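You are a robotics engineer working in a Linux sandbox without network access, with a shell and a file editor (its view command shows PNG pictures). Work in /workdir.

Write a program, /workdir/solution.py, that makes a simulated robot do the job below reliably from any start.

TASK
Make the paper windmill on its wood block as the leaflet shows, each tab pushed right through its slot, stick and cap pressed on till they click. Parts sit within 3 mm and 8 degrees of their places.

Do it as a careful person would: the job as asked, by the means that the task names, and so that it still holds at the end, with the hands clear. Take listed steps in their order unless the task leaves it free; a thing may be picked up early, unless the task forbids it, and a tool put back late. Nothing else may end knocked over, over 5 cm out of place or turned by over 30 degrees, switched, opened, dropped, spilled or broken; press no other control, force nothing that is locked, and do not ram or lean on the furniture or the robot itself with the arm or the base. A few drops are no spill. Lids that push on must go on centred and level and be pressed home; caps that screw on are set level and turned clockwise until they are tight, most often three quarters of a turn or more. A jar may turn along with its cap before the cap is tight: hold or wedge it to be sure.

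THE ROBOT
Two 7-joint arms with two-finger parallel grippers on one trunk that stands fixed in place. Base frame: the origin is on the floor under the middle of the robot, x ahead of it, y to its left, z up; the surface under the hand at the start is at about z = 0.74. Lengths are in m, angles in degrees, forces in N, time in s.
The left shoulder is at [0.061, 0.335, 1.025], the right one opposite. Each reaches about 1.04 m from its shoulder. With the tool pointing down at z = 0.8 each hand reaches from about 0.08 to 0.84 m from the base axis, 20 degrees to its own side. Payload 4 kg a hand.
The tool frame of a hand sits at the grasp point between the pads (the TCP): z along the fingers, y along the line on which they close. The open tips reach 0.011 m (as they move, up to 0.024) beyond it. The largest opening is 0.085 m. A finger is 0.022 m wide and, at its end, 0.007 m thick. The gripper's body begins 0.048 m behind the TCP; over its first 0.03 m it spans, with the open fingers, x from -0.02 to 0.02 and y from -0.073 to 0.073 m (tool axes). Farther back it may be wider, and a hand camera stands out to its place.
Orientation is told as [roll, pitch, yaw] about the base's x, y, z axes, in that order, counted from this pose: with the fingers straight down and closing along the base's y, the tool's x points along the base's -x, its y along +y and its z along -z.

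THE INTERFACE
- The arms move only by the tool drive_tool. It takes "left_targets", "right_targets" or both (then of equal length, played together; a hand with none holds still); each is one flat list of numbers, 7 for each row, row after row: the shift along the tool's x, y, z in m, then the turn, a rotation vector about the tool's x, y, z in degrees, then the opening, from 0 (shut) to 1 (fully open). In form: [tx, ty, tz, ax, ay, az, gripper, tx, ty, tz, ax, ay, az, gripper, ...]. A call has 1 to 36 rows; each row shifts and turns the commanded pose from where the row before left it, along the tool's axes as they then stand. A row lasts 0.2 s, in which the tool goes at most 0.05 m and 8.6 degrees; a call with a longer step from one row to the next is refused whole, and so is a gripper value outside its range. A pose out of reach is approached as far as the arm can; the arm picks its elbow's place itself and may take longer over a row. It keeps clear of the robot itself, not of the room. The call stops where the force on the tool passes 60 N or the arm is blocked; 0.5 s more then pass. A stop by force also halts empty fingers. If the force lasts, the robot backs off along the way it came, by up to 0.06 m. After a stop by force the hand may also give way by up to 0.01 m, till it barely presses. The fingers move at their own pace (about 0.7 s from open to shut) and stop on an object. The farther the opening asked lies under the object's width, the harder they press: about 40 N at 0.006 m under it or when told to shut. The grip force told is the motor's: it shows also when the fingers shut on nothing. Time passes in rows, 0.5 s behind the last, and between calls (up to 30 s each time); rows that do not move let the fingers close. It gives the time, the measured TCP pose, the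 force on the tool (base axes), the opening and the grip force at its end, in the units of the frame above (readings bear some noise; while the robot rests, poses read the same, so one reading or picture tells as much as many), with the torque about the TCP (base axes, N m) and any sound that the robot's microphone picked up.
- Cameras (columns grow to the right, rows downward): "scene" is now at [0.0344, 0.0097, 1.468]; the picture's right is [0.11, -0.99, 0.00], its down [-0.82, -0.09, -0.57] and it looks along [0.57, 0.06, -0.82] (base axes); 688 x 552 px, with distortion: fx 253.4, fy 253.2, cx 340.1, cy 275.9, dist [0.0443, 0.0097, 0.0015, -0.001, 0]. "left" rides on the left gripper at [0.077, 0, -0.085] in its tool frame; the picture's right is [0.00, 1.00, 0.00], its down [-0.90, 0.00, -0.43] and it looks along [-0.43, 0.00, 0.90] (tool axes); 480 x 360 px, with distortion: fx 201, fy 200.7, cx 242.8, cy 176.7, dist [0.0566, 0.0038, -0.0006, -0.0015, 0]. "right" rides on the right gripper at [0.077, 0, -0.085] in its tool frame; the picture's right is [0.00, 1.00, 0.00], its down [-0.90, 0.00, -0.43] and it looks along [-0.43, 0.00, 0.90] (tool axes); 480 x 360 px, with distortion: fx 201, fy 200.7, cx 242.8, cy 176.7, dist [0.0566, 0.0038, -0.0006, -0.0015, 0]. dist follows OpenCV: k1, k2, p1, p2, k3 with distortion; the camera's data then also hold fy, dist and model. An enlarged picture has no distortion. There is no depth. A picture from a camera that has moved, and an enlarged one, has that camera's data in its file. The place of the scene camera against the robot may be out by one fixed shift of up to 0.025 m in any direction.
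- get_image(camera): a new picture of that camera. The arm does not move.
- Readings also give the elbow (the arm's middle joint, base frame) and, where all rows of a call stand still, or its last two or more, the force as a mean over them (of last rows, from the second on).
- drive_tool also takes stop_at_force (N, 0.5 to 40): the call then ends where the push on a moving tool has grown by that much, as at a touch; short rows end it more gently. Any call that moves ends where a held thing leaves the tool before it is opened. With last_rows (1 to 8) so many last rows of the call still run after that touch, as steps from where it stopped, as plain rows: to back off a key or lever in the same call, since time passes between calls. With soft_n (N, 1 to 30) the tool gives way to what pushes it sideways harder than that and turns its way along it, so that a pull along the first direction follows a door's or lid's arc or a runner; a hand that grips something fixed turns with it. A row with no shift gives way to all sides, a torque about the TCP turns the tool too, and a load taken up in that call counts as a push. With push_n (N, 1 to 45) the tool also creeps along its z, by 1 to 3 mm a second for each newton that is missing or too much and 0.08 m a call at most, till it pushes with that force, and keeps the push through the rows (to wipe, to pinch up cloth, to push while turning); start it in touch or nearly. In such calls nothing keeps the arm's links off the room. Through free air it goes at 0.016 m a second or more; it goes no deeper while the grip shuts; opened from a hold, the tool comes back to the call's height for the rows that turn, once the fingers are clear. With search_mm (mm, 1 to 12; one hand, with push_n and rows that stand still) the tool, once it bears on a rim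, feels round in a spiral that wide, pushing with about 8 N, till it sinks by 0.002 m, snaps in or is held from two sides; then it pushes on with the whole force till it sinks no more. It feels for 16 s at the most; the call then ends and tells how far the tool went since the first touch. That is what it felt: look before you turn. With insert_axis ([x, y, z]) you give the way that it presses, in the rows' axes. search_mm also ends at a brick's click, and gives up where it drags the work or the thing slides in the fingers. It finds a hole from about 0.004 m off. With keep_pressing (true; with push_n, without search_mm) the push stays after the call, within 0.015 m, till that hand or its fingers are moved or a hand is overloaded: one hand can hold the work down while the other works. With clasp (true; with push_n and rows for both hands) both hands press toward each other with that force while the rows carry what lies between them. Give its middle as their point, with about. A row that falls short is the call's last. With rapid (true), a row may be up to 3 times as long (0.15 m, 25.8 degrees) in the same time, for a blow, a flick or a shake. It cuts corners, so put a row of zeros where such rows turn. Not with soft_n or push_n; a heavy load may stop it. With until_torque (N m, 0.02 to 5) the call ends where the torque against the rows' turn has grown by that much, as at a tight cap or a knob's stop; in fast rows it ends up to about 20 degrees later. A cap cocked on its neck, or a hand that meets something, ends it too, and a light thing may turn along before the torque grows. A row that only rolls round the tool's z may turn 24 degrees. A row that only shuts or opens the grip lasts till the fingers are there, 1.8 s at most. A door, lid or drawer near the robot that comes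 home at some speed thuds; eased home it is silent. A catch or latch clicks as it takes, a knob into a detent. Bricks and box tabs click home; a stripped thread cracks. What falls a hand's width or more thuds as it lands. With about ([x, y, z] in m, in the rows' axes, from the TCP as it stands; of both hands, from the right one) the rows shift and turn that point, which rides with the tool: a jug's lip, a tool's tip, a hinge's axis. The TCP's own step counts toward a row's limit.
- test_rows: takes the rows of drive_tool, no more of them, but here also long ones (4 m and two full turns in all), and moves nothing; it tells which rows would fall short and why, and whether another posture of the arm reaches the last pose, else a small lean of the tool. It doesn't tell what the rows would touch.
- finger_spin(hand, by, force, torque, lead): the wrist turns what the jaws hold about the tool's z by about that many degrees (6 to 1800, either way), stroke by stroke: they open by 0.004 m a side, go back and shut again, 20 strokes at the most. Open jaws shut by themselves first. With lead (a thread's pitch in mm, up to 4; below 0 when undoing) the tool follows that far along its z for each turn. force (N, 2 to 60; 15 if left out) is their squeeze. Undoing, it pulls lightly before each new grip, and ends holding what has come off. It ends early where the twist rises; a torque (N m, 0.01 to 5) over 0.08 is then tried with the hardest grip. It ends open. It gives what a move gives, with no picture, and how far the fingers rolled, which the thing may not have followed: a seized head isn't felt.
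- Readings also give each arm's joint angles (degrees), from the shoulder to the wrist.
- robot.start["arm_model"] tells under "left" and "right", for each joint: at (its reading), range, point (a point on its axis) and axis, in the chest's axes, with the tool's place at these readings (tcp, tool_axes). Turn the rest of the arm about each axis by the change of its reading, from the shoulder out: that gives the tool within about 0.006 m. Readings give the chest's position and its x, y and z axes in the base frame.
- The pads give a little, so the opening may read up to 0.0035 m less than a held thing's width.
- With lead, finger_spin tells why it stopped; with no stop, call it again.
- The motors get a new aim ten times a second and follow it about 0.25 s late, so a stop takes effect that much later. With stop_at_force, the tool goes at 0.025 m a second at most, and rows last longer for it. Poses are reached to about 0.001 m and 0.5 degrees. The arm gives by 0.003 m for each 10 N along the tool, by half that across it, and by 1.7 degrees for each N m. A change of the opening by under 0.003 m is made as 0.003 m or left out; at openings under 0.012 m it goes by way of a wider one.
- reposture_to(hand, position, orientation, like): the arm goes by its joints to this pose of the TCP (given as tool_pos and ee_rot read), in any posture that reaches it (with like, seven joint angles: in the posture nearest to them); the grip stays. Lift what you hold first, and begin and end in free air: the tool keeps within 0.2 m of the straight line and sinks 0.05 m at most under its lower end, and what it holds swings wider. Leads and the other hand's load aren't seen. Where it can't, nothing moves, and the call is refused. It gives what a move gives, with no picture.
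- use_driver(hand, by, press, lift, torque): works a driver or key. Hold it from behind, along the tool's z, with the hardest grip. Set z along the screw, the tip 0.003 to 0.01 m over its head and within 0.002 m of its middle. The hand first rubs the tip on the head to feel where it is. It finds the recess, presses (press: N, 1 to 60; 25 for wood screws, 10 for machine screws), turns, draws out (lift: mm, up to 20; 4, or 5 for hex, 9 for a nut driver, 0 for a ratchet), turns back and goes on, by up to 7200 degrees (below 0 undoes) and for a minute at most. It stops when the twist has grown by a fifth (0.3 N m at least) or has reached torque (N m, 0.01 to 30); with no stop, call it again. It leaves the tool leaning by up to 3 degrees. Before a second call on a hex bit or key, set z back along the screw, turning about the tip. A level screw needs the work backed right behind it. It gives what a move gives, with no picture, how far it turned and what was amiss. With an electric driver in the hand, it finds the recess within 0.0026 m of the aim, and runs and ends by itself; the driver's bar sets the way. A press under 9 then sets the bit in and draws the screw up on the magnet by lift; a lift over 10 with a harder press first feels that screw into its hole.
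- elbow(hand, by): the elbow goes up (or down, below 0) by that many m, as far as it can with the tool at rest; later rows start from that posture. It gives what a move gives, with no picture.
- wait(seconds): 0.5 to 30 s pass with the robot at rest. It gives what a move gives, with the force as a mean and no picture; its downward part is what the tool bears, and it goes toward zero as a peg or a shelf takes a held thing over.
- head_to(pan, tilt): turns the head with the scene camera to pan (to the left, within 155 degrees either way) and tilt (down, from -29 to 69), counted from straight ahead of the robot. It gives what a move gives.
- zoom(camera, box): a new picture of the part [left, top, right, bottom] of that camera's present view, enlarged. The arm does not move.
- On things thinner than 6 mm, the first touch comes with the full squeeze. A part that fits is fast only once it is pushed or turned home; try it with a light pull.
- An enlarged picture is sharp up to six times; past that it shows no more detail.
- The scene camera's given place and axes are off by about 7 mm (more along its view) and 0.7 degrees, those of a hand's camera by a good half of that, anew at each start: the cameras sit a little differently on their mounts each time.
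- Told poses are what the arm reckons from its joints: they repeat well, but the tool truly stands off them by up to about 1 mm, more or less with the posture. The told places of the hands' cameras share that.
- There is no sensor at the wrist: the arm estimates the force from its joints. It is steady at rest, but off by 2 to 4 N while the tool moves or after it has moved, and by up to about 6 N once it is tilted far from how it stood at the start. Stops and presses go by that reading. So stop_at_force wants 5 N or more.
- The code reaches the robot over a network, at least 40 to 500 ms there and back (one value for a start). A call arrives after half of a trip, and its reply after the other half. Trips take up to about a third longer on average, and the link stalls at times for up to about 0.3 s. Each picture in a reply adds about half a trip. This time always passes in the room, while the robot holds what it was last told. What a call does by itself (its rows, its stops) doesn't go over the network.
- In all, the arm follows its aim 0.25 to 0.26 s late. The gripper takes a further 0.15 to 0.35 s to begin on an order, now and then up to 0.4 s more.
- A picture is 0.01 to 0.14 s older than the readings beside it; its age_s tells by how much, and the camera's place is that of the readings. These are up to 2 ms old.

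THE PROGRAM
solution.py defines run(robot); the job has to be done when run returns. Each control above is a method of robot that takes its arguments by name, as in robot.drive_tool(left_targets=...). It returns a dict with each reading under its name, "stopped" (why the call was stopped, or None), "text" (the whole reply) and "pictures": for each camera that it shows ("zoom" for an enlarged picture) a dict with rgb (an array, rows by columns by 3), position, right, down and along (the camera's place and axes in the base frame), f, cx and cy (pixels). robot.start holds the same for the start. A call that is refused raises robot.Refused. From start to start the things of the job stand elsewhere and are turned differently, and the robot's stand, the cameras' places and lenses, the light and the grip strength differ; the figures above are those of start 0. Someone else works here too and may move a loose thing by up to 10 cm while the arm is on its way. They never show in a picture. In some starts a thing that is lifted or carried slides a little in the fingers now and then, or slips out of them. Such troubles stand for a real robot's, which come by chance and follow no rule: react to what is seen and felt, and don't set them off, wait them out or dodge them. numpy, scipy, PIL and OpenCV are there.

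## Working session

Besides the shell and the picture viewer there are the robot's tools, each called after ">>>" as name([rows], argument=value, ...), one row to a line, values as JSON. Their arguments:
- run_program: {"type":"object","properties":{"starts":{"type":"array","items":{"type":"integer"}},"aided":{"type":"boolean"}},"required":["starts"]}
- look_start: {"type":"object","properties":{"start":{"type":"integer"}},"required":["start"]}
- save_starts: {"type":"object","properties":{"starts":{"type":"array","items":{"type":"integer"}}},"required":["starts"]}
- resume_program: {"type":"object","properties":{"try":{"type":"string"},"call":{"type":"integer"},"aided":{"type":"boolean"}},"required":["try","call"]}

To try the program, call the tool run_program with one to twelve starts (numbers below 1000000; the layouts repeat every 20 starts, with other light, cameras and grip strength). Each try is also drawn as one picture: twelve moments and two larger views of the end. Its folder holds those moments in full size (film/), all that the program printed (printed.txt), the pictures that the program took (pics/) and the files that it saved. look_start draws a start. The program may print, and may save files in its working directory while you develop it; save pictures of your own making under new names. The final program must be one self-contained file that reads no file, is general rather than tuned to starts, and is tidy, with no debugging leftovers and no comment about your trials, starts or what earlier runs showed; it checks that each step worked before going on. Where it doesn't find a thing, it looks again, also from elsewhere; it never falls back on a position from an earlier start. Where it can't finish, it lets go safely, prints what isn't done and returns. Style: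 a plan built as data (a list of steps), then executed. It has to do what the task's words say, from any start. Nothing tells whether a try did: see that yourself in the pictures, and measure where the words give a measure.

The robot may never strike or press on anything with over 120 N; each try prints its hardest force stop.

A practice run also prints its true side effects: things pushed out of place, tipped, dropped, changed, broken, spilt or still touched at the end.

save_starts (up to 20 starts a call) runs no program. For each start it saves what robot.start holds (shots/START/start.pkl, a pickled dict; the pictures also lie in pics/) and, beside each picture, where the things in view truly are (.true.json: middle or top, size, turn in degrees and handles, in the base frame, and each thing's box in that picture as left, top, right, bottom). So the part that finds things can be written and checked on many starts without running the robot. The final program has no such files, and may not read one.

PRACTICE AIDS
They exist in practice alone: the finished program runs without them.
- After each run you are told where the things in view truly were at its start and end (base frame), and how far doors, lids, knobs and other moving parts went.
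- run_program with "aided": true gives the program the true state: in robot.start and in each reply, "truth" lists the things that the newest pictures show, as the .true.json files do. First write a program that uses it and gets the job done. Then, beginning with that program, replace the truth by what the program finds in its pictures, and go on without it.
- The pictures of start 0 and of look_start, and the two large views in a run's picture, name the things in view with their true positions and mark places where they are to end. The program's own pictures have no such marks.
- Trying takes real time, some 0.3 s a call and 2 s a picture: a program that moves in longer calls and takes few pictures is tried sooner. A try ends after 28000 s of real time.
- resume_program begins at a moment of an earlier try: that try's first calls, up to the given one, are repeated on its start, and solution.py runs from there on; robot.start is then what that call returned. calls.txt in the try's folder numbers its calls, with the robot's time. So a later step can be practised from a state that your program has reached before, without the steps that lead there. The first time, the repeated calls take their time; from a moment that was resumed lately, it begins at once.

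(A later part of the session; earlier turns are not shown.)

View /tmp/m.png

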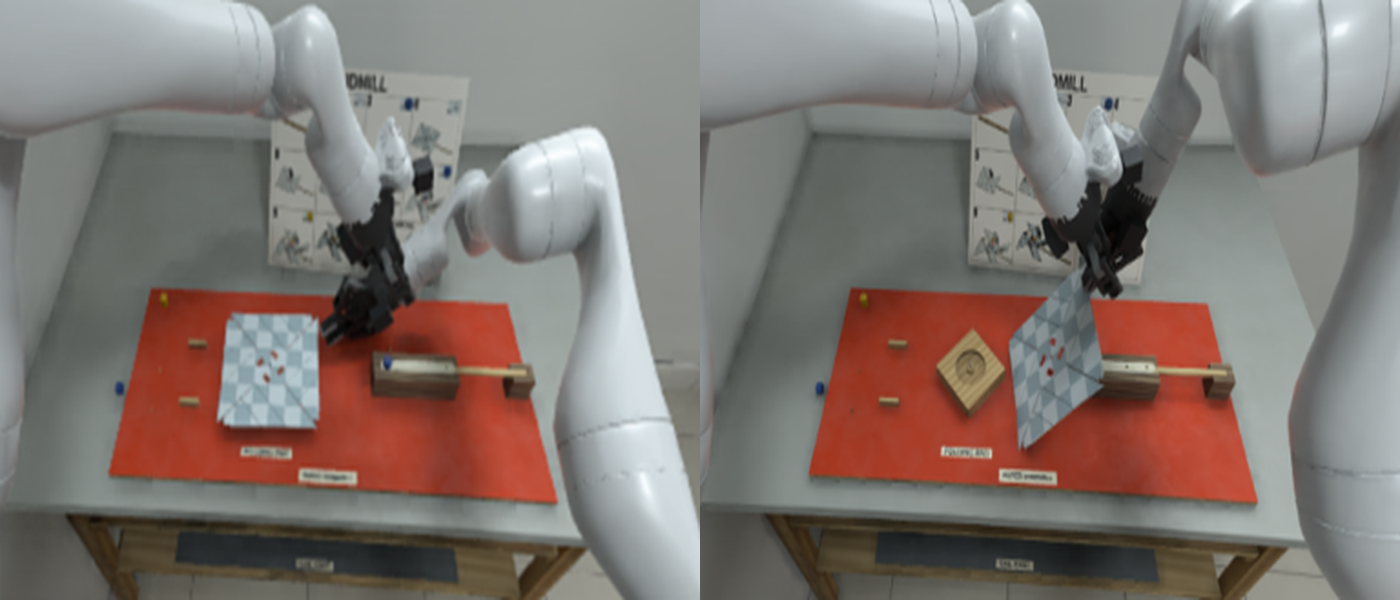

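```bash
cd /workdir; ls; wc -l src/*.py dev/*.py
```

```text
dev
pics
runs
shots
solution.py
src
start0
   13 src/a_head.py
  456 src/b_core.py
  254 src/c_vision.py
  345 src/d_job.py
   96 src/e_card.py
   54 src/z_plan.py
  101 dev/base.py
   48 dev/dbg.py
   17 dev/e1.py
   27 dev/e2.py
   32 dev/e3.py
   14 dev/e4.py
   29 dev/e5.py
   42 dev/e6.py
   35 dev/e7.py
   36 dev/e8.py
   28 dev/e9.py
   34 dev/fake.py
   46 dev/kin.py
   26 dev/lib.py
   15 dev/mont.py
    8 dev/show.py
   10 dev/t1.py
   11 dev/t2.py
   35 dev/vis.py
 1812 total
```

```bash
cd /workdir; cat src/a_head.py src/b_core.py
```

```text
"""Build the paper windmill on its wood block, in the order of the leaflet.

Lengths are in millimetres, angles in degrees and forces in newtons, in the robot's base frame unless said otherwise.
"""
from collections import namedtuple
from itertools import product

import cv2
import numpy as np
from scipy import ndimage
from scipy.optimize import least_squares
from scipy.spatial.transform import Rotation


# ---------------------------------------------------------------- geometry

UP = np.array([0.0, 0.0, 1.0])
DOWNWARD = np.diag([-1.0, 1.0, -1.0])

# A hand's pose: the point midway between the fingertips, the tool's axes as columns, and the opening.
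Pose = namedtuple("Pose", "tip rot gap")
# A thing's place: a point of it and its axes as columns.
Frame = namedtuple("Frame", "origin axes")
Box = namedtuple("Box", "frame half")


class Failed(Exception):
    """A step did not work."""


def vec(*values):
    return np.array(values, float)


def unit(v):
    return v / np.linalg.norm(v)


def polar(angle):
    return vec(np.cos(np.radians(angle)), np.sin(np.radians(angle)))


def heading(azimuth):
    return np.append(polar(azimuth), 0.0)


def azimuth_of(v):
    return np.degrees(np.arctan2(v[1], v[0]))


def wrap(angle, period=360.0):
    return (angle + period / 2) % period - period / 2


def turned(rotvec):
    return Rotation.from_rotvec(rotvec, degrees=True).as_matrix()


def rotvec_of(matrix):
    return Rotation.from_matrix(matrix).as_rotvec(degrees=True)


def flat(v):
    return vec(v[0], v[1], 0.0)


def at_height(v, z):
    return vec(v[0], v[1], z)


def attitude(azimuth, lean, camera=180.0):
    """Tool axes of a hand whose wrist leans towards `azimuth`; its camera is `camera` degrees round from there."""
    return turned(heading(azimuth + 90) * lean) @ turned(UP * (azimuth + camera + 180)) @ DOWNWARD


def swing_and_twist(rot):
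    """Split tool axes into the lean from the vertical and the roll of the wrist."""
    axis = np.cross(UP, -rot[:, 2])
    size = np.linalg.norm(axis)
    swing = axis / max(size, 1e-9) * np.degrees(np.arctan2(size, -rot[2, 2]))
    return swing, azimuth_of((turned(-swing) @ rot @ DOWNWARD)[:, 0])


def between(a, b, count, laps=0):
    """`count` even steps from pose a to pose b; the wrist rolls the short way plus so many full laps."""
    (swing0, twist0), (swing1, twist1) = swing_and_twist(a.rot), swing_and_twist(b.rot)
    roll = wrap(twist1 - twist0) + 360 * laps
    return [Pose(a.tip + s * (b.tip - a.tip),
                 turned(swing0 + s * (swing1 - swing0)) @ turned(UP * (twist0 + s * roll)) @ DOWNWARD,
                 a.gap + s * (b.gap - a.gap)) for s in np.arange(1, count + 1) / count]


def subdivided(start, poses, step, turn, laps=0):
    """The poses with enough in between that none is over `step` mm and `turn` degrees from the one before."""
    fine = []
    for before, after in zip([start, *poses], poses):
        probe = [before, *between(before, after, 12, laps)]
        need = max(max(np.linalg.norm(b.tip - a.tip) / step, np.linalg.norm(tcp_of(b) - tcp_of(a)) / 47,
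                       np.linalg.norm(rotvec_of(a.rot.T @ b.rot)) / turn) for a, b in zip(probe, probe[1:]))
        fine += between(before, after, max(1, int(np.ceil(12 * need - 0.02))), laps)
    return fine


def finger_reach(gap):
    """How far the fingertips stand beyond the TCP."""
    return np.sqrt(57.15 ** 2 - (gap / 2 - 5.2) ** 2) - 32.6


def tcp_of(pose):
    return pose.tip - pose.rot[:, 2] * finger_reach(pose.gap)


def shifted(pose, by):
    return pose._replace(tip=pose.tip + by)


def opened(pose, gap):
    """The same hand with another opening."""
    return Pose(tcp_of(pose) + pose.rot[:, 2] * finger_reach(gap), pose.rot, gap)


def level_frame(origin, azimuth):
    return Frame(origin, turned(UP * azimuth))


def within(frame, u, v, z=0.0):
    return frame.origin + frame.axes @ vec(u, v, z)


def relative(frame, points):
    return (points - frame.origin) @ frame.axes


def facing(frame):
    return azimuth_of(frame.axes[:, 0])


def carried(thing, before, after):
    """Where a held thing is once the hand has gone from one pose to another."""
    turn = after.rot @ before.rot.T
    return Frame(after.tip + turn @ (thing.origin - before.tip), turn @ thing.axes)


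def carrying(pose, thing, goal):
    """The pose that brings a thing, held in the given pose, to `goal`."""
    turn = goal.axes @ thing.axes.T
    return Pose(goal.origin + turn @ (pose.tip - thing.origin), turn @ pose.rot, pose.gap)


def outline(pose):
    """Points on the surface of the fingers, the gripper's body and its camera."""
    finger = [(0, 0), (7, 0), (0, 6), (13, 7), (0, 13), (13, 14), (0, 21), (13, 22), (0, 30), (16, 32), (30, 44), (42, 62)]
    points = [(x, side * (pose.gap / 2 + out), -back) for side in (-1, 1) for x in (-11, -4, 4, 11) for out, back in finger]
    points += product((-20, 20), np.linspace(-73, 73, 9), (-72, -88, -102))
    points += [(*42 * polar(angle), -back) for angle in range(0, 360, 30) for back in range(102, 320, 24)]
    points += product((-55, 65, 82, 100), (-22, 0, 22), (-104, -125, -145))
    return pose.tip + np.array(points) @ pose.rot.T


def clearance(pose, boxes):
    """The least distance from the hand to any of the boxes; below 0 where they overlap."""
    points, least = outline(pose), np.inf
    for box in boxes:
        beyond = np.abs(relative(box.frame, points)) - box.half
        least = min(least, (np.linalg.norm(np.maximum(beyond, 0), axis=1) + np.minimum(beyond.max(1), 0)).min())
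    return least


# ---------------------------------------------------------------- the robot

class View:
    """A picture with the place of its camera; `mount` corrects that place by a shift and a turn in tool axes."""

    def __init__(self, picture, tool=np.eye(3), mount=np.zeros(6)):
        self.picture, self.tool, self.mount = picture, tool, mount
        self.rgb = picture["rgb"]
        self.origin = 1000 * np.asarray(picture["position"]) + tool @ mount[:3]
        self.axes = turned(tool @ mount[3:]) @ np.column_stack([picture[k] for k in ("right", "down", "along")])
        self.matrix = np.array([[picture["f"], 0, picture["cx"]],
                                [0, picture.get("fy", picture["f"]), picture["cy"]], [0, 0, 1.0]])
        self.lens = np.asarray(picture.get("dist", np.zeros(5)), float)

    def remounted(self, mount):
        return View(self.picture, self.tool, mount)

    def project(self, points):
        local = (np.asarray(points) - self.origin) @ self.axes
        x, y = (local[..., i] / np.maximum(local[..., 2], 1e-3) for i in (0, 1))
        k1, k2, p1, p2, k3 = self.lens
        r2 = x * x + y * y
        radial = 1 + r2 * (k1 + r2 * (k2 + r2 * k3))
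        bent = np.stack([x * radial + 2 * p1 * x * y + p2 * (r2 + 2 * x * x),
                         y * radial + 2 * p2 * x * y + p1 * (r2 + 2 * y * y)], -1)
        return bent * np.diag(self.matrix)[:2] + self.matrix[:2, 2]

    def ray(self, pixel):
        x, y = cv2.undistortPoints(np.array([[pixel]], float), self.matrix, self.lens)[0, 0]
        return unit(self.axes @ vec(x, y, 1))

    def towards(self, point, z):
        """Where the line of sight through `point` meets the level z."""
        sight = point - self.origin
        return self.origin + sight * (z - self.origin[2]) / sight[2]

    def plan(self, centre, half, grain, axes=np.eye(3)):
        return Plan(self, centre, half, grain, axes)


class Plan:
    """A picture redrawn to scale on a plane: columns run along axes[:, 0], rows along axes[:, 1]."""

    def __init__(self, view, centre, half, grain, axes):
        self.centre, self.grain, self.axes = centre, grain, axes
        self.middle = np.round(np.broadcast_to(half, 2) / grain).astype(int)
        self.x, self.y = np.meshgrid(*(np.arange(-n, n + 1) * grain for n in self.middle))
        pixels = view.project(centre + self.x[..., None] * axes[:, 0] + self.y[..., None] * axes[:, 1])
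        pixels = np.clip(pixels, -10, 1e4).astype(np.float32)
        self.rgb = cv2.remap(view.rgb.astype(np.float32), pixels, None, cv2.INTER_LINEAR, borderMode=cv2.BORDER_REPLICATE)
        self.seen = ((pixels >= 0) & (pixels <= np.array(view.rgb.shape[1::-1]) - 1)).all(-1)

    def point(self, column, row):
        return self.centre + self.axes[:, :2] @ ((vec(column, row) - self.middle) * self.grain)


class Link:
    """The robot's controls, with its latest readings and the clicks it has heard."""

    def __init__(self, robot):
        self.robot, self.readings, self.clicks = robot, dict(robot.start), 0

    def call(self, control, **arguments):
        try:
            reply = getattr(self.robot, control)(**arguments)
        except self.robot.Refused as refusal:
            raise Failed(f"{control} was refused: {refusal}") from None
        self.readings.update(reply)
        heard = " ".join(line for line in reply["text"].splitlines() if line.startswith("heard"))
        self.clicks += heard.count("click") + heard.count("snap")
        return reply


class Joints:
    """Kinematics of one arm, to foresee how well it follows a path."""

    def __init__(self, start, side):
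        model, chest = start["arm_model"][side], np.array(start["chest position"])
        self.home, self.limits = np.array(model["at"]), np.array(model["range"])
        self.points, self.axes = 1000 * (np.array(model["point"]) + chest), np.array(model["axis"])
        self.tcp, self.rot = 1000 * (np.array(model["tcp"]) + chest), np.array(model["tool_axes"]).T
        self.left_bound = np.inf

    def forward(self, angles):
        rot, shift, points, axes = np.eye(3), np.zeros(3), [], []
        for point, axis, turn in zip(self.points, self.axes, turned(self.axes * (angles - self.home)[:, None])):
            points.append(rot @ point + shift)
            axes.append(rot @ axis)
            shift, rot = shift + rot @ (point - turn @ point), rot @ turn
        return rot @ self.tcp + shift, rot @ self.rot, np.array(points), np.array(axes)

    def room(self, angles):
        """How far, in degrees, a posture is from the joints' limits, a stretched elbow and the bound on the left."""
        to_limits = np.minimum(angles - self.limits[:, 0], self.limits[:, 1] - angles) - vec(10, 0, 10, 0, 15, 0, 10)
        return min(to_limits.min(), angles[3] - 15, (self.left_bound - self.forward(angles)[2][3:, 1].max()) / 3)

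    def follow(self, angles, poses, elbow_up=False):
        """The joint angles at each of the poses, as they come with least motion; cut short at a pose out of reach."""
        track = []
        for pose in poses:
            goal = tcp_of(pose)
            for attempt in range(10):
                tcp, rot, points, axes = self.forward(angles)
                error = np.r_[(goal - tcp) / 300, np.radians(rotvec_of(pose.rot @ rot.T))]
                if attempt and np.linalg.norm(error) < 0.004:
                    break
                jacobian = np.r_[np.cross(axes, tcp - points).T / 300, axes.T]
                inverse = jacobian.T @ np.linalg.inv(jacobian @ jacobian.T + 1e-3 * np.eye(6))
                lift = np.r_[np.cross(axes[:3], points[3] - points[:3])[:, 2], 0, 0, 0, 0] / 1500 * (elbow_up and attempt == 0)
                angles = angles + np.clip(np.degrees(inverse @ (error - jacobian @ lift) + lift), -20, 20)
            else:
                break
            track.append(angles)
        return track

    def rooms_along(self, angles, poses, elbow_up=False):
        """The room at each of the poses; the way out of a tight start is not counted."""
        rooms = np.array([self.room(q) for q in self.follow(angles, poses, elbow_up)] + [-180.0] * len(poses))[:len(poses)]
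        leaving = np.logical_and.accumulate(rooms[:-1] > self.room(angles) - 2)
        return np.r_[np.where(leaving, np.maximum(rooms[:-1], 20), rooms[:-1]), rooms[-1]]

    def posture(self, goal):
        """The plain elbow-up posture for a pose, or None where it is out of reach."""
        wrist = tcp_of(goal) - 310 * goal.rot[:, 2] - self.points[1]
        angles = vec(azimuth_of(wrist) * self.axes[0, 2], 25, 0, 85, 0, 70, 0)
        tcp, rot = self.forward(angles)[:2]
        poses = between(Pose(tcp, rot, 85.0), goal, 10)
        track = self.follow(angles, poses, elbow_up=True)
        if len(track) < len(poses):
            return None
        plain = wrap(track[-1])
        flipped = wrap(plain * vec(1, 1, 1, 1, 1, -1, 1) + vec(0, 0, 0, 0, 180, 0, 180))
        return plain if self.room(plain) > min(10, self.room(flipped)) else flipped

    def ease(self, *poses):
        """The least room that the plain postures for these poses have."""
        postures = [self.posture(pose) for pose in poses]
        return min(-180.0 if q is None else self.room(q) for q in postures)


class Hand:
    """One arm with its gripper and camera."""

    def __init__(self, link, side):
        self.link, self.side = link, side
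        self.mount = np.zeros(6)
        self.gap, self.taken_at = 85.0, None
        self.joints = Joints(link.robot.start, side)

    def reading(self, name):
        return np.array(self.link.readings[f"{self.side}_{name}"], float)

    @property
    def tcp(self):
        return 1000 * self.reading("tool_pos")

    @property
    def rot(self):
        return Rotation.from_euler("xyz", self.reading("ee_rot"), degrees=True).as_matrix() @ DOWNWARD

    @property
    def angles(self):
        return self.reading("joint angles")

    @property
    def width(self):
        return 1000 * float(self.reading("grip_width"))

    @property
    def pose(self):
        return Pose(self.tcp + self.rot[:, 2] * finger_reach(self.gap), self.rot, self.gap)

    def move(self, *poses, step=45.0, turn=8.0, **options):
        """Drive through the poses in straight lines; returns why the move was stopped, or None."""
        fine = subdivided(self.pose, poses, step, turn)
        for i in range(0, len(fine), 36):
            rows, tcp, rot = [], self.tcp, self.rot
            for pose in fine[i:i + 36]:
                rows += [*(rot.T @ (tcp_of(pose) - tcp) / 1000), *rotvec_of(rot.T @ pose.rot), pose.gap / 85]
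                tcp, rot, self.gap = tcp_of(pose), pose.rot, pose.gap
            stopped = self.link.call("drive_tool", **{f"{self.side}_targets": [float(x) for x in rows]}, **options)["stopped"]
            if stopped:
                return stopped
        return None

    def go(self, *poses, **options):
        """Drive through the poses, which lie in free air."""
        stopped = self.move(*poses, **options)
        if stopped:
            raise Failed(f"the {self.side} hand was stopped on its way: {stopped}")

    def settle(self, goal):
        """Go to a pose nearby and come to rest there."""
        self.go(goal, goal)
        if not self.is_at(goal, 1.3):
            self.go(goal, goal)

    def feel(self, goal, force=12.0, step=1.0):
        """Creep towards `goal`; tells whether the hand touched something."""
        return self.move(goal, step=step, stop_at_force=force) is not None

    def bear_down(self, goal, step=1.0):
        """Go slowly to `goal`, which the arm's give makes a gentle push; returns how far the hand stays above it."""
        self.go(goal, goal, step=step)
        return self.pose.tip[2] - goal.tip[2]

    def grip(self, gap):
        self.link.call("drive_tool", **{f"{self.side}_targets": [0.0] * 6 + [gap / 85]})
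        self.gap = gap

    def take(self, gap, width, what):
        """Shut the fingers on a thing of that width, and remember where it came from."""
        self.grip(gap)
        self.taken_at = self.pose
        if not self.holds(width):
            raise Failed(f"the fingers missed {what}")

    def holds(self, width):
        return abs(self.width - width) < 3.5

    def release(self, gap):
        self.grip(gap)
        self.taken_at = None

    def rise(self, by, step=12.0):
        self.go(shifted(self.pose, UP * by), step=step)

    def ways(self, start, goal):
        """Ways from pose to pose: direct or by way of an upright hand, with the wrist rolling either way."""
        for laps in (0, 1, -1):
            yield subdivided(start, [goal], 45, 8, laps)
            half = between(start, goal, 2, laps)[0]
            out = flat(half.tip - self.joints.points[1])
            upright = Pose(half.tip + unit(out) * (np.clip(np.linalg.norm(out), 400, 600) - np.linalg.norm(out)),
                           turned(-swing_and_twist(half.rot)[0]) @ half.rot, half.gap)
            if abs(wrap(swing_and_twist(goal.rot)[1] - swing_and_twist(start.rot)[1]) + 360 * laps) < 350:
                yield subdivided(start, [upright, goal], 45, 8)

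    def travel(self, goal, height=-np.inf):
        """Go up to `height`, across and down to `goal`, and come to rest there."""
        up, over = (pose._replace(tip=at_height(pose.tip, max(height, pose.tip[2]))) for pose in (self.pose, goal))
        rise = subdivided(self.pose, [up], 45, 8) if height > self.pose.tip[2] + 2 else []
        sink = subdivided(over, [goal], 45, 8)
        enough = np.clip(self.joints.ease(goal) - 5, -2, 8)
        ahead = max((rise + way + sink for way in self.ways(up, over)),
                    key=lambda poses: min(self.joints.rooms_along(self.angles, poses, True).min(), 20) - len(poses) / 4)
        raised = False
        while ahead:
            easy = np.logical_and.accumulate(self.joints.rooms_along(self.angles, ahead) > enough).sum()
            count = len(ahead) if easy == len(ahead) <= 24 else min(easy - 3, 16)
            if count > 0:
                self.go(*ahead[:count], step=47, turn=8.4)
                ahead, raised = ahead[count:], False
            elif raised:
                break
            else:
                self.link.call("elbow", hand=self.side, by=0.2)
                raised = True
        if not self.is_at(goal):
            self.rearrange(goal, height)

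    def is_at(self, pose, within_mm=4.0):
        turn = np.linalg.norm(rotvec_of(self.rot @ pose.rot.T))
        return np.linalg.norm(self.pose.tip - pose.tip) < within_mm and turn < within_mm / 2

    def rearrange(self, goal, height):
        """Go to `goal` by the joints, which gets the arm out of an awkward posture."""
        up, over = (pose._replace(tip=at_height(pose.tip, max(height + 50, pose.tip[2])), gap=self.gap) for pose in (self.pose, goal))
        like = self.joints.posture(over)
        if like is None:
            raise Failed(f"a pose is out of the {self.side} hand's reach")
        self.move(up)
        self.link.call("reposture_to", hand=self.side, position=(tcp_of(over) / 1000).tolist(), like=like.tolist(),
                       orientation=Rotation.from_matrix(over.rot @ DOWNWARD).as_euler("xyz", degrees=True).tolist())
        self.move(goal, goal)
        if not self.is_at(goal):
            raise Failed(f"the {self.side} hand did not get to where it was sent")

    def snap(self):
        return View(self.link.call("get_image", camera=self.side)["pictures"][self.side], self.rot, self.mount)

    def look(self, centre, radius):
        """An enlarged picture of the ball of that radius round `centre`."""
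        eye, axes = self.eye(self.pose)
        lens = self.link.robot.start["pictures"][self.side]
        local = (centre - eye) @ axes
        middle = local[:2] / local[2] * lens["f"] + vec(lens["cx"], lens["cy"])
        half = np.clip(lens["f"] * radius * np.linalg.norm(local) / local[2] ** 2, 30, 180) * vec(4 / 3, 1)
        middle = np.clip(middle, half, vec(480, 360) - half)
        box = np.round(np.r_[middle - half, middle + half]).astype(int).tolist()
        return View(self.link.call("zoom", camera=self.side, box=box)["pictures"]["zoom"], self.rot, self.mount)

    def eye(self, pose):
        """The place and axes of the camera with the hand in that pose."""
        axes = np.column_stack([(0, 1, 0), (-0.903, 0, -0.43), (-0.43, 0, 0.903)])
        return tcp_of(pose) + pose.rot @ (vec(77, 0, -85) + self.mount[:3]), pose.rot @ axes

    def viewpoint(self, eye, rot, gap=85.0):
        """The pose with these tool axes that puts the camera at `eye`."""
        pose = Pose(np.zeros(3), rot, gap)
        return shifted(pose, eye - self.eye(pose)[0])
```

```bash
cd /workdir; cat src/c_vision.py
```

```text
# ---------------------------------------------------------------- the kit

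# The card, in its own axes: u runs from the middle along the cut of a vane, v is a quarter turn on.
SLOT_AT, SLOT_HALF = (20.0, 10.7), (4.6, 8.1)
HUB_CORNERS = [(23.5, 23.5), (23.45, 70.3)]
VANE_HINGE, VANE_LENGTH, CARD_THICK = 43.8, 35.9, 1.0

# The stick, along its length from the middle, and the handle, along its length from the end with the pegs.
STICK_HALF, STICK_THICK, STICK_HOLES, STICK_PIN, PIN_LENGTH = (74.6, 9.0), 2.3, (18.0, 58.0), -62.0, 34.7
HANDLE_PEGS, PEG_HEIGHT = (11.7, 51.7), 5.0

# The board's fixtures, from the middle of the card on its pad: name, middle and half sizes.
BOARD_TOP, TABLE_TOP, BLOCK_TOP = -25.0, -36.0, 15.0
FIXTURES = [((0, -120, -30.5), (170, 420, 5.5), 0), ((0, 0, -13), (52, 52, 12), 45), ((0, -300, -5), (24, 85, 20), 0),
            ((-54, 165, -19), (4, 20, 6), 0), ((49.5, 165, -19), (4, 20, 6), 0),
            ((0, 240, -21), (2, 2, 5), 0), ((-70, 240, -21), (2, 2, 5), 0)]

# `bare` is how much of a part's foot the fingers leave free.
Kind = namedtuple("Kind", "name width height bare")
BEAD, CAP = Kind("bead", 18.0, 12.0, 2.0), Kind("cap", 16.0, 18.0, 4.0)

# A bead or the cap as seen: its middle, and whether it is "upright", "upside down" or "lying" along an azimuth.
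Part = namedtuple("Part", "kind middle stance azimuth")


def quarter_turned(frame, quarters):
    return Frame(frame.origin, frame.axes @ turned(UP * 90 * quarters))


def turned_nearest(card, azimuth):
    """The same card, counted from the vane that points most nearly that way."""
    return quarter_turned(card, round(wrap(azimuth - facing(card)) / 90))


# ---------------------------------------------------------------- finding things in pictures

def grid(half, grain):
    n = np.round(np.broadcast_to(half, 2) / grain).astype(int)
    return np.meshgrid(np.arange(-n[0], n[0] + 1) * grain, np.arange(-n[1], n[1] + 1) * grain)


def soft(depth, grain):
    """A shape from how deep each point lies inside it, with edges one grain wide."""
    return np.clip(0.5 + depth / grain, 0, 1)


def peak(before, top, after):
    return (before - after) / (2 * (before - 2 * top + after) - 1e-9)


def match(view, frame, shape, half, channel, slack, grain, either_sign=False):
    """Slide a shape over the frame's plane by up to `slack`; returns its best place and the correlation there."""
    plan = view.plan(frame.origin, np.add(half, slack), grain, frame.axes)
    pattern = soft(shape(*grid(half, grain)), grain).astype(np.float32)
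    if not plan.seen.any():
        return frame.origin, 0.0
    image = np.where(plan.seen, channel(plan.rgb), np.median(channel(plan.rgb)[plan.seen]))
    image = image + 1e-3 * (np.indices(image.shape).sum(0) % 2)
    scores = cv2.matchTemplate(image.astype(np.float32), pattern, cv2.TM_CCOEFF_NORMED)
    scores = np.abs(scores) if either_sign else scores
    row, column = np.unravel_index(scores.argmax(), scores.shape)
    if not (0 < row < scores.shape[0] - 1 and 0 < column < scores.shape[1] - 1):
        return frame.origin, 0.0
    place = plan.point(column + peak(*scores[row, column - 1:column + 2]) + pattern.shape[1] // 2,
                       row + peak(*scores[row - 1:row + 2, column]) + pattern.shape[0] // 2)
    return place, scores[row, column]


def search(view, near, azimuths, shape, half, channel, slack, grain):
    """The best level frame for a shape among these azimuths, and the correlation there."""
    found = [match(view, level_frame(near, a), shape, half, channel, slack, grain) for a in azimuths]
    scores = [score for _, score in found]
    best = int(np.argmax(scores))
    fine = peak(*scores[best - 1:best + 2]) * (azimuths[1] - azimuths[0]) if 0 < best < len(scores) - 1 else 0
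    return level_frame(found[best][0], azimuths[best] + fine), scores[best]


def ink(rgb):
    """1 where the picture is much less blue than the card, 0 on the card."""
    return np.clip((0.75 - rgb[..., 2] / max(np.percentile(rgb[..., 2], 80), 1)) / 0.35, 0, 1)


def red_ink(rgb):
    return np.clip((rgb[..., 0] - rgb[..., 2]) / (rgb[..., 0] + rgb[..., 2] + 10) / 0.3, 0, 1)


def brightness(rgb):
    return rgb[..., 0] / 255


def pale(rgb):
    """1 on pale wood, 0 on the board and on dark wood."""
    return np.clip((rgb[..., 1] / max(np.percentile(rgb[..., 1], 90), 1) - 0.5) / 0.3, 0, 1)


def greenness(rgb):
    return rgb[..., 1] / 255


def colour_of(kind, rgb):
    """Above 0 where the picture has the colour of a bead or of the cap."""
    r, g, b = np.moveaxis(rgb, -1, 0)
    if kind is BEAD:
        return np.minimum((b - g) / (b + g + 15) - 0.12, (b - r) / (b + r + 15) - 0.1)
    return np.minimum((g - b) / (g + b + 15) - 0.42, g / (r + 15) - 0.5)


def slot_shape(u, v):
    return np.minimum(SLOT_HALF[0] - np.abs(u), SLOT_HALF[1] - np.abs(v))


def corner_shape(u, v):
    return np.abs(u) - np.abs(v)


def hub_shape(x, y):
    return np.max([slot_shape(u - SLOT_AT[0], v - SLOT_AT[1]) for u, v in ((x, y), (y, -x), (-x, -y), (-y, x))], 0)


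def stick_shape(x, y):
    return STICK_HALF[1] - np.hypot(np.maximum(np.abs(x) - STICK_HALF[0] + STICK_HALF[1], 0), y)


def hole_shape(x, y):
    return np.hypot(x, y) - 2.2


def find_hub(view, near, slack):
    """The card's frame from its four slots, sought on the level of `near`; its turn is known up to quarter turns."""
    card, score = max((search(view, near, np.arange(0, 90, 4.5), hub_shape, 28, channel, slack, 0.8) for channel in (ink, red_ink)),
                      key=lambda found: found[1])
    return card if score > 0.5 else None


def card_marks(view, card, slack):
    """Slots and checker corners of the card's hub: their places on the card and in the picture."""
    marks = []
    for quarter, spot in product(range(4), [SLOT_AT, *HUB_CORNERS]):
        axes = quarter_turned(card, quarter).axes
        frame = Frame(within(Frame(card.origin, axes), *spot), axes)
        if not view.plan(frame.origin, 8, 8, axes).seen.all():
            continue
        point, score = (match(view, frame, slot_shape, np.add(SLOT_HALF, 2.5), ink, slack, 0.25) if spot == SLOT_AT else
                        match(view, frame, corner_shape, 5.5, brightness, slack, 0.25, either_sign=True))
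        if score > 0.75:
            marks.append((turned(UP * 90 * quarter) @ vec(*spot, 0), view.project(point)))
    return marks


def fit_card(views, guesses, calibrate=False, level=True):
    """The card's frame from pictures of it, and with `calibrate` also how the camera sits on its hand."""
    card, mount = guesses[0], views[0].mount

    def unpack(x):
        return Frame(card.origin + x[:3], turned(x[3:6] * vec(not level, not level, 1)) @ card.axes), mount + x[6:] * calibrate

    def misfit(x):
        frame, seat = unpack(x)
        errors = []
        for view, seen in zip(views, marks):
            points = frame.origin + np.array([spot for spot, _ in seen]) @ frame.axes.T
            scale = np.linalg.norm(frame.origin - view.origin) / view.matrix[0, 0]
            errors += list((view.remounted(seat).project(points) - np.array([pixel for _, pixel in seen])).ravel() * scale)
        return np.r_[errors, x * 1e-3]

    for slack in (4.5, 2.0):
        marks = [card_marks(view, guess, slack) for view, guess in zip(views, guesses)]
        if min(map(len, marks)) < 4:
            raise Failed("too little of the card is in view")
        fit = least_squares(misfit, np.zeros(12), loss="soft_l1", f_scale=0.3)
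        card, mount = unpack(fit.x)
        views, guesses = [view.remounted(mount) for view in views], [card] * len(views)
    if np.median(np.abs(fit.fun[:-12])) > 0.6:
        raise Failed("the pictures of the card do not agree")
    return card, mount


def find_holes(view, stick, slack):
    """The stick's frame, on its top face, from its two holes; their spacing tells how far away it is."""
    found = [match(view, Frame(within(stick, x, 0), stick.axes), hole_shape, 4.5, greenness, slack, 0.1) for x in STICK_HOLES]
    (near, far), scores = zip(*found)
    scale = (STICK_HOLES[1] - STICK_HOLES[0]) / np.linalg.norm(far - near)
    if min(scores) < 0.7 or abs(scale - 1) > 0.15:
        return None
    near, far = (view.origin + (hole - view.origin) * scale for hole in (near, far))
    return level_frame(near - unit(far - near) * STICK_HOLES[0], azimuth_of(far - near))


def find_stick(view, near, slack):
    """The stick's frame wherever it lies within `slack` of `near`; x runs from the pin to the holes."""
    stick, score = search(view, near, np.arange(0, 180, 3.0), stick_shape, np.add(STICK_HALF, 6), pale, slack, 1.2)
    if score < 0.55:
        return None
    return find_holes(view, stick, 7) or find_holes(view, quarter_turned(stick, 2), 7)


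def edge(view, frame, u, v, towards, reach, lanes):
    """Near (u, v), where the picture brightens most on a way that runs at the angle `towards` in the frame."""
    plan = view.plan(within(frame, u, v), (reach, lanes[1]), 0.1, frame.axes @ turned(UP * towards))
    profile = greenness(plan.rgb)[np.abs(plan.y[:, 0]) >= lanes[0]].mean(0)
    return plan.point(np.argmax(ndimage.gaussian_filter1d(profile, 4, order=1, mode="nearest")), plan.middle[1])


def find_handle(view, guess):
    """The frame of the handle's top at its end with the pegs; x runs along the handle."""
    def shape(x, y):
        return np.minimum(x + 12, 5 - np.abs(y))

    frame, score = search(view, within(guess, 12, 0), facing(guess) + np.arange(-15, 16, 3.0), shape, (24, 10), greenness, 30, 0.8)
    frame = Frame(edge(view, frame, -12, 0, 0, 20, (2.6, 4.2)), frame.axes)
    near, far = ((edge(view, frame, u, -5, 90, 2.5, (0, 4)) + edge(view, frame, u, 5, -90, 2.5, (0, 4))) / 2 for u in (5, 60))
    frame = level_frame(near, azimuth_of(far - near))
    return Frame(edge(view, frame, -5, 0, 0, 3, (2.6, 4.2)), frame.axes) if score > 0.7 else None


def find_pin(view, stick):
    """The foot of the pin, from the round end of the stick beside it."""
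    def shape(x, y):
        return stick_shape(x + STICK_PIN, y)

    pin, score = match(view, Frame(within(stick, STICK_PIN, 0), stick.axes), shape, (16, 13), greenness, 5, 0.15)
    return pin if score > 0.7 else None


def blobs(view, kind, near, half, grain):
    """Patches with the colour and about the size of a bead or the cap, as (middle, mask, plan), nearest first."""
    plan = view.plan(near, half, grain)
    mask = ndimage.binary_opening((colour_of(kind, plan.rgb) > 0) & plan.seen, iterations=max(1, int(0.8 / grain)))
    labels, count = ndimage.label(mask)
    found = []
    for label in range(1, count + 1):
        points = np.argwhere(labels == label)[:, ::-1]
        if 60 < len(points) * grain ** 2 < 1200:
            hull = cv2.fillConvexPoly(np.zeros(mask.shape, np.uint8), cv2.convexHull(points), 1) > 0
            found.append((plan.point(*ndimage.center_of_mass(hull)[::-1]), hull, plan))
    return sorted(found, key=lambda blob: np.linalg.norm(blob[0] - near))


def describe(view, kind, middle):
    """How a bead or the cap stands, from a picture taken straight above it."""
    found = blobs(view, kind, middle, 20, 0.15)
    if not found:
        return None
    _, hull, plan = found[0]
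    points = np.argwhere(hull)[:, ::-1].astype(np.float32)
    if hull.sum() > 0.87 * np.pi * cv2.minEnclosingCircle(points)[1] ** 2:
        row, column = ndimage.center_of_mass(hull)
        radius = np.hypot(plan.x - plan.x[0, int(column)], plan.y - plan.y[int(row), 0])
        holed = np.median(plan.rgb[radius < 1.2].sum(-1)) < 0.6 * np.median(plan.rgb[abs(radius - 5) < 1].sum(-1))
        return Part(kind, middle, "upside down" if kind is CAP and holed else "upright", 0.0)
    _, (length, breadth), azimuth = cv2.minAreaRect(points)
    return Part(kind, middle, "lying", azimuth if (length > breadth) == (kind.height > kind.width) else azimuth + 90)
```

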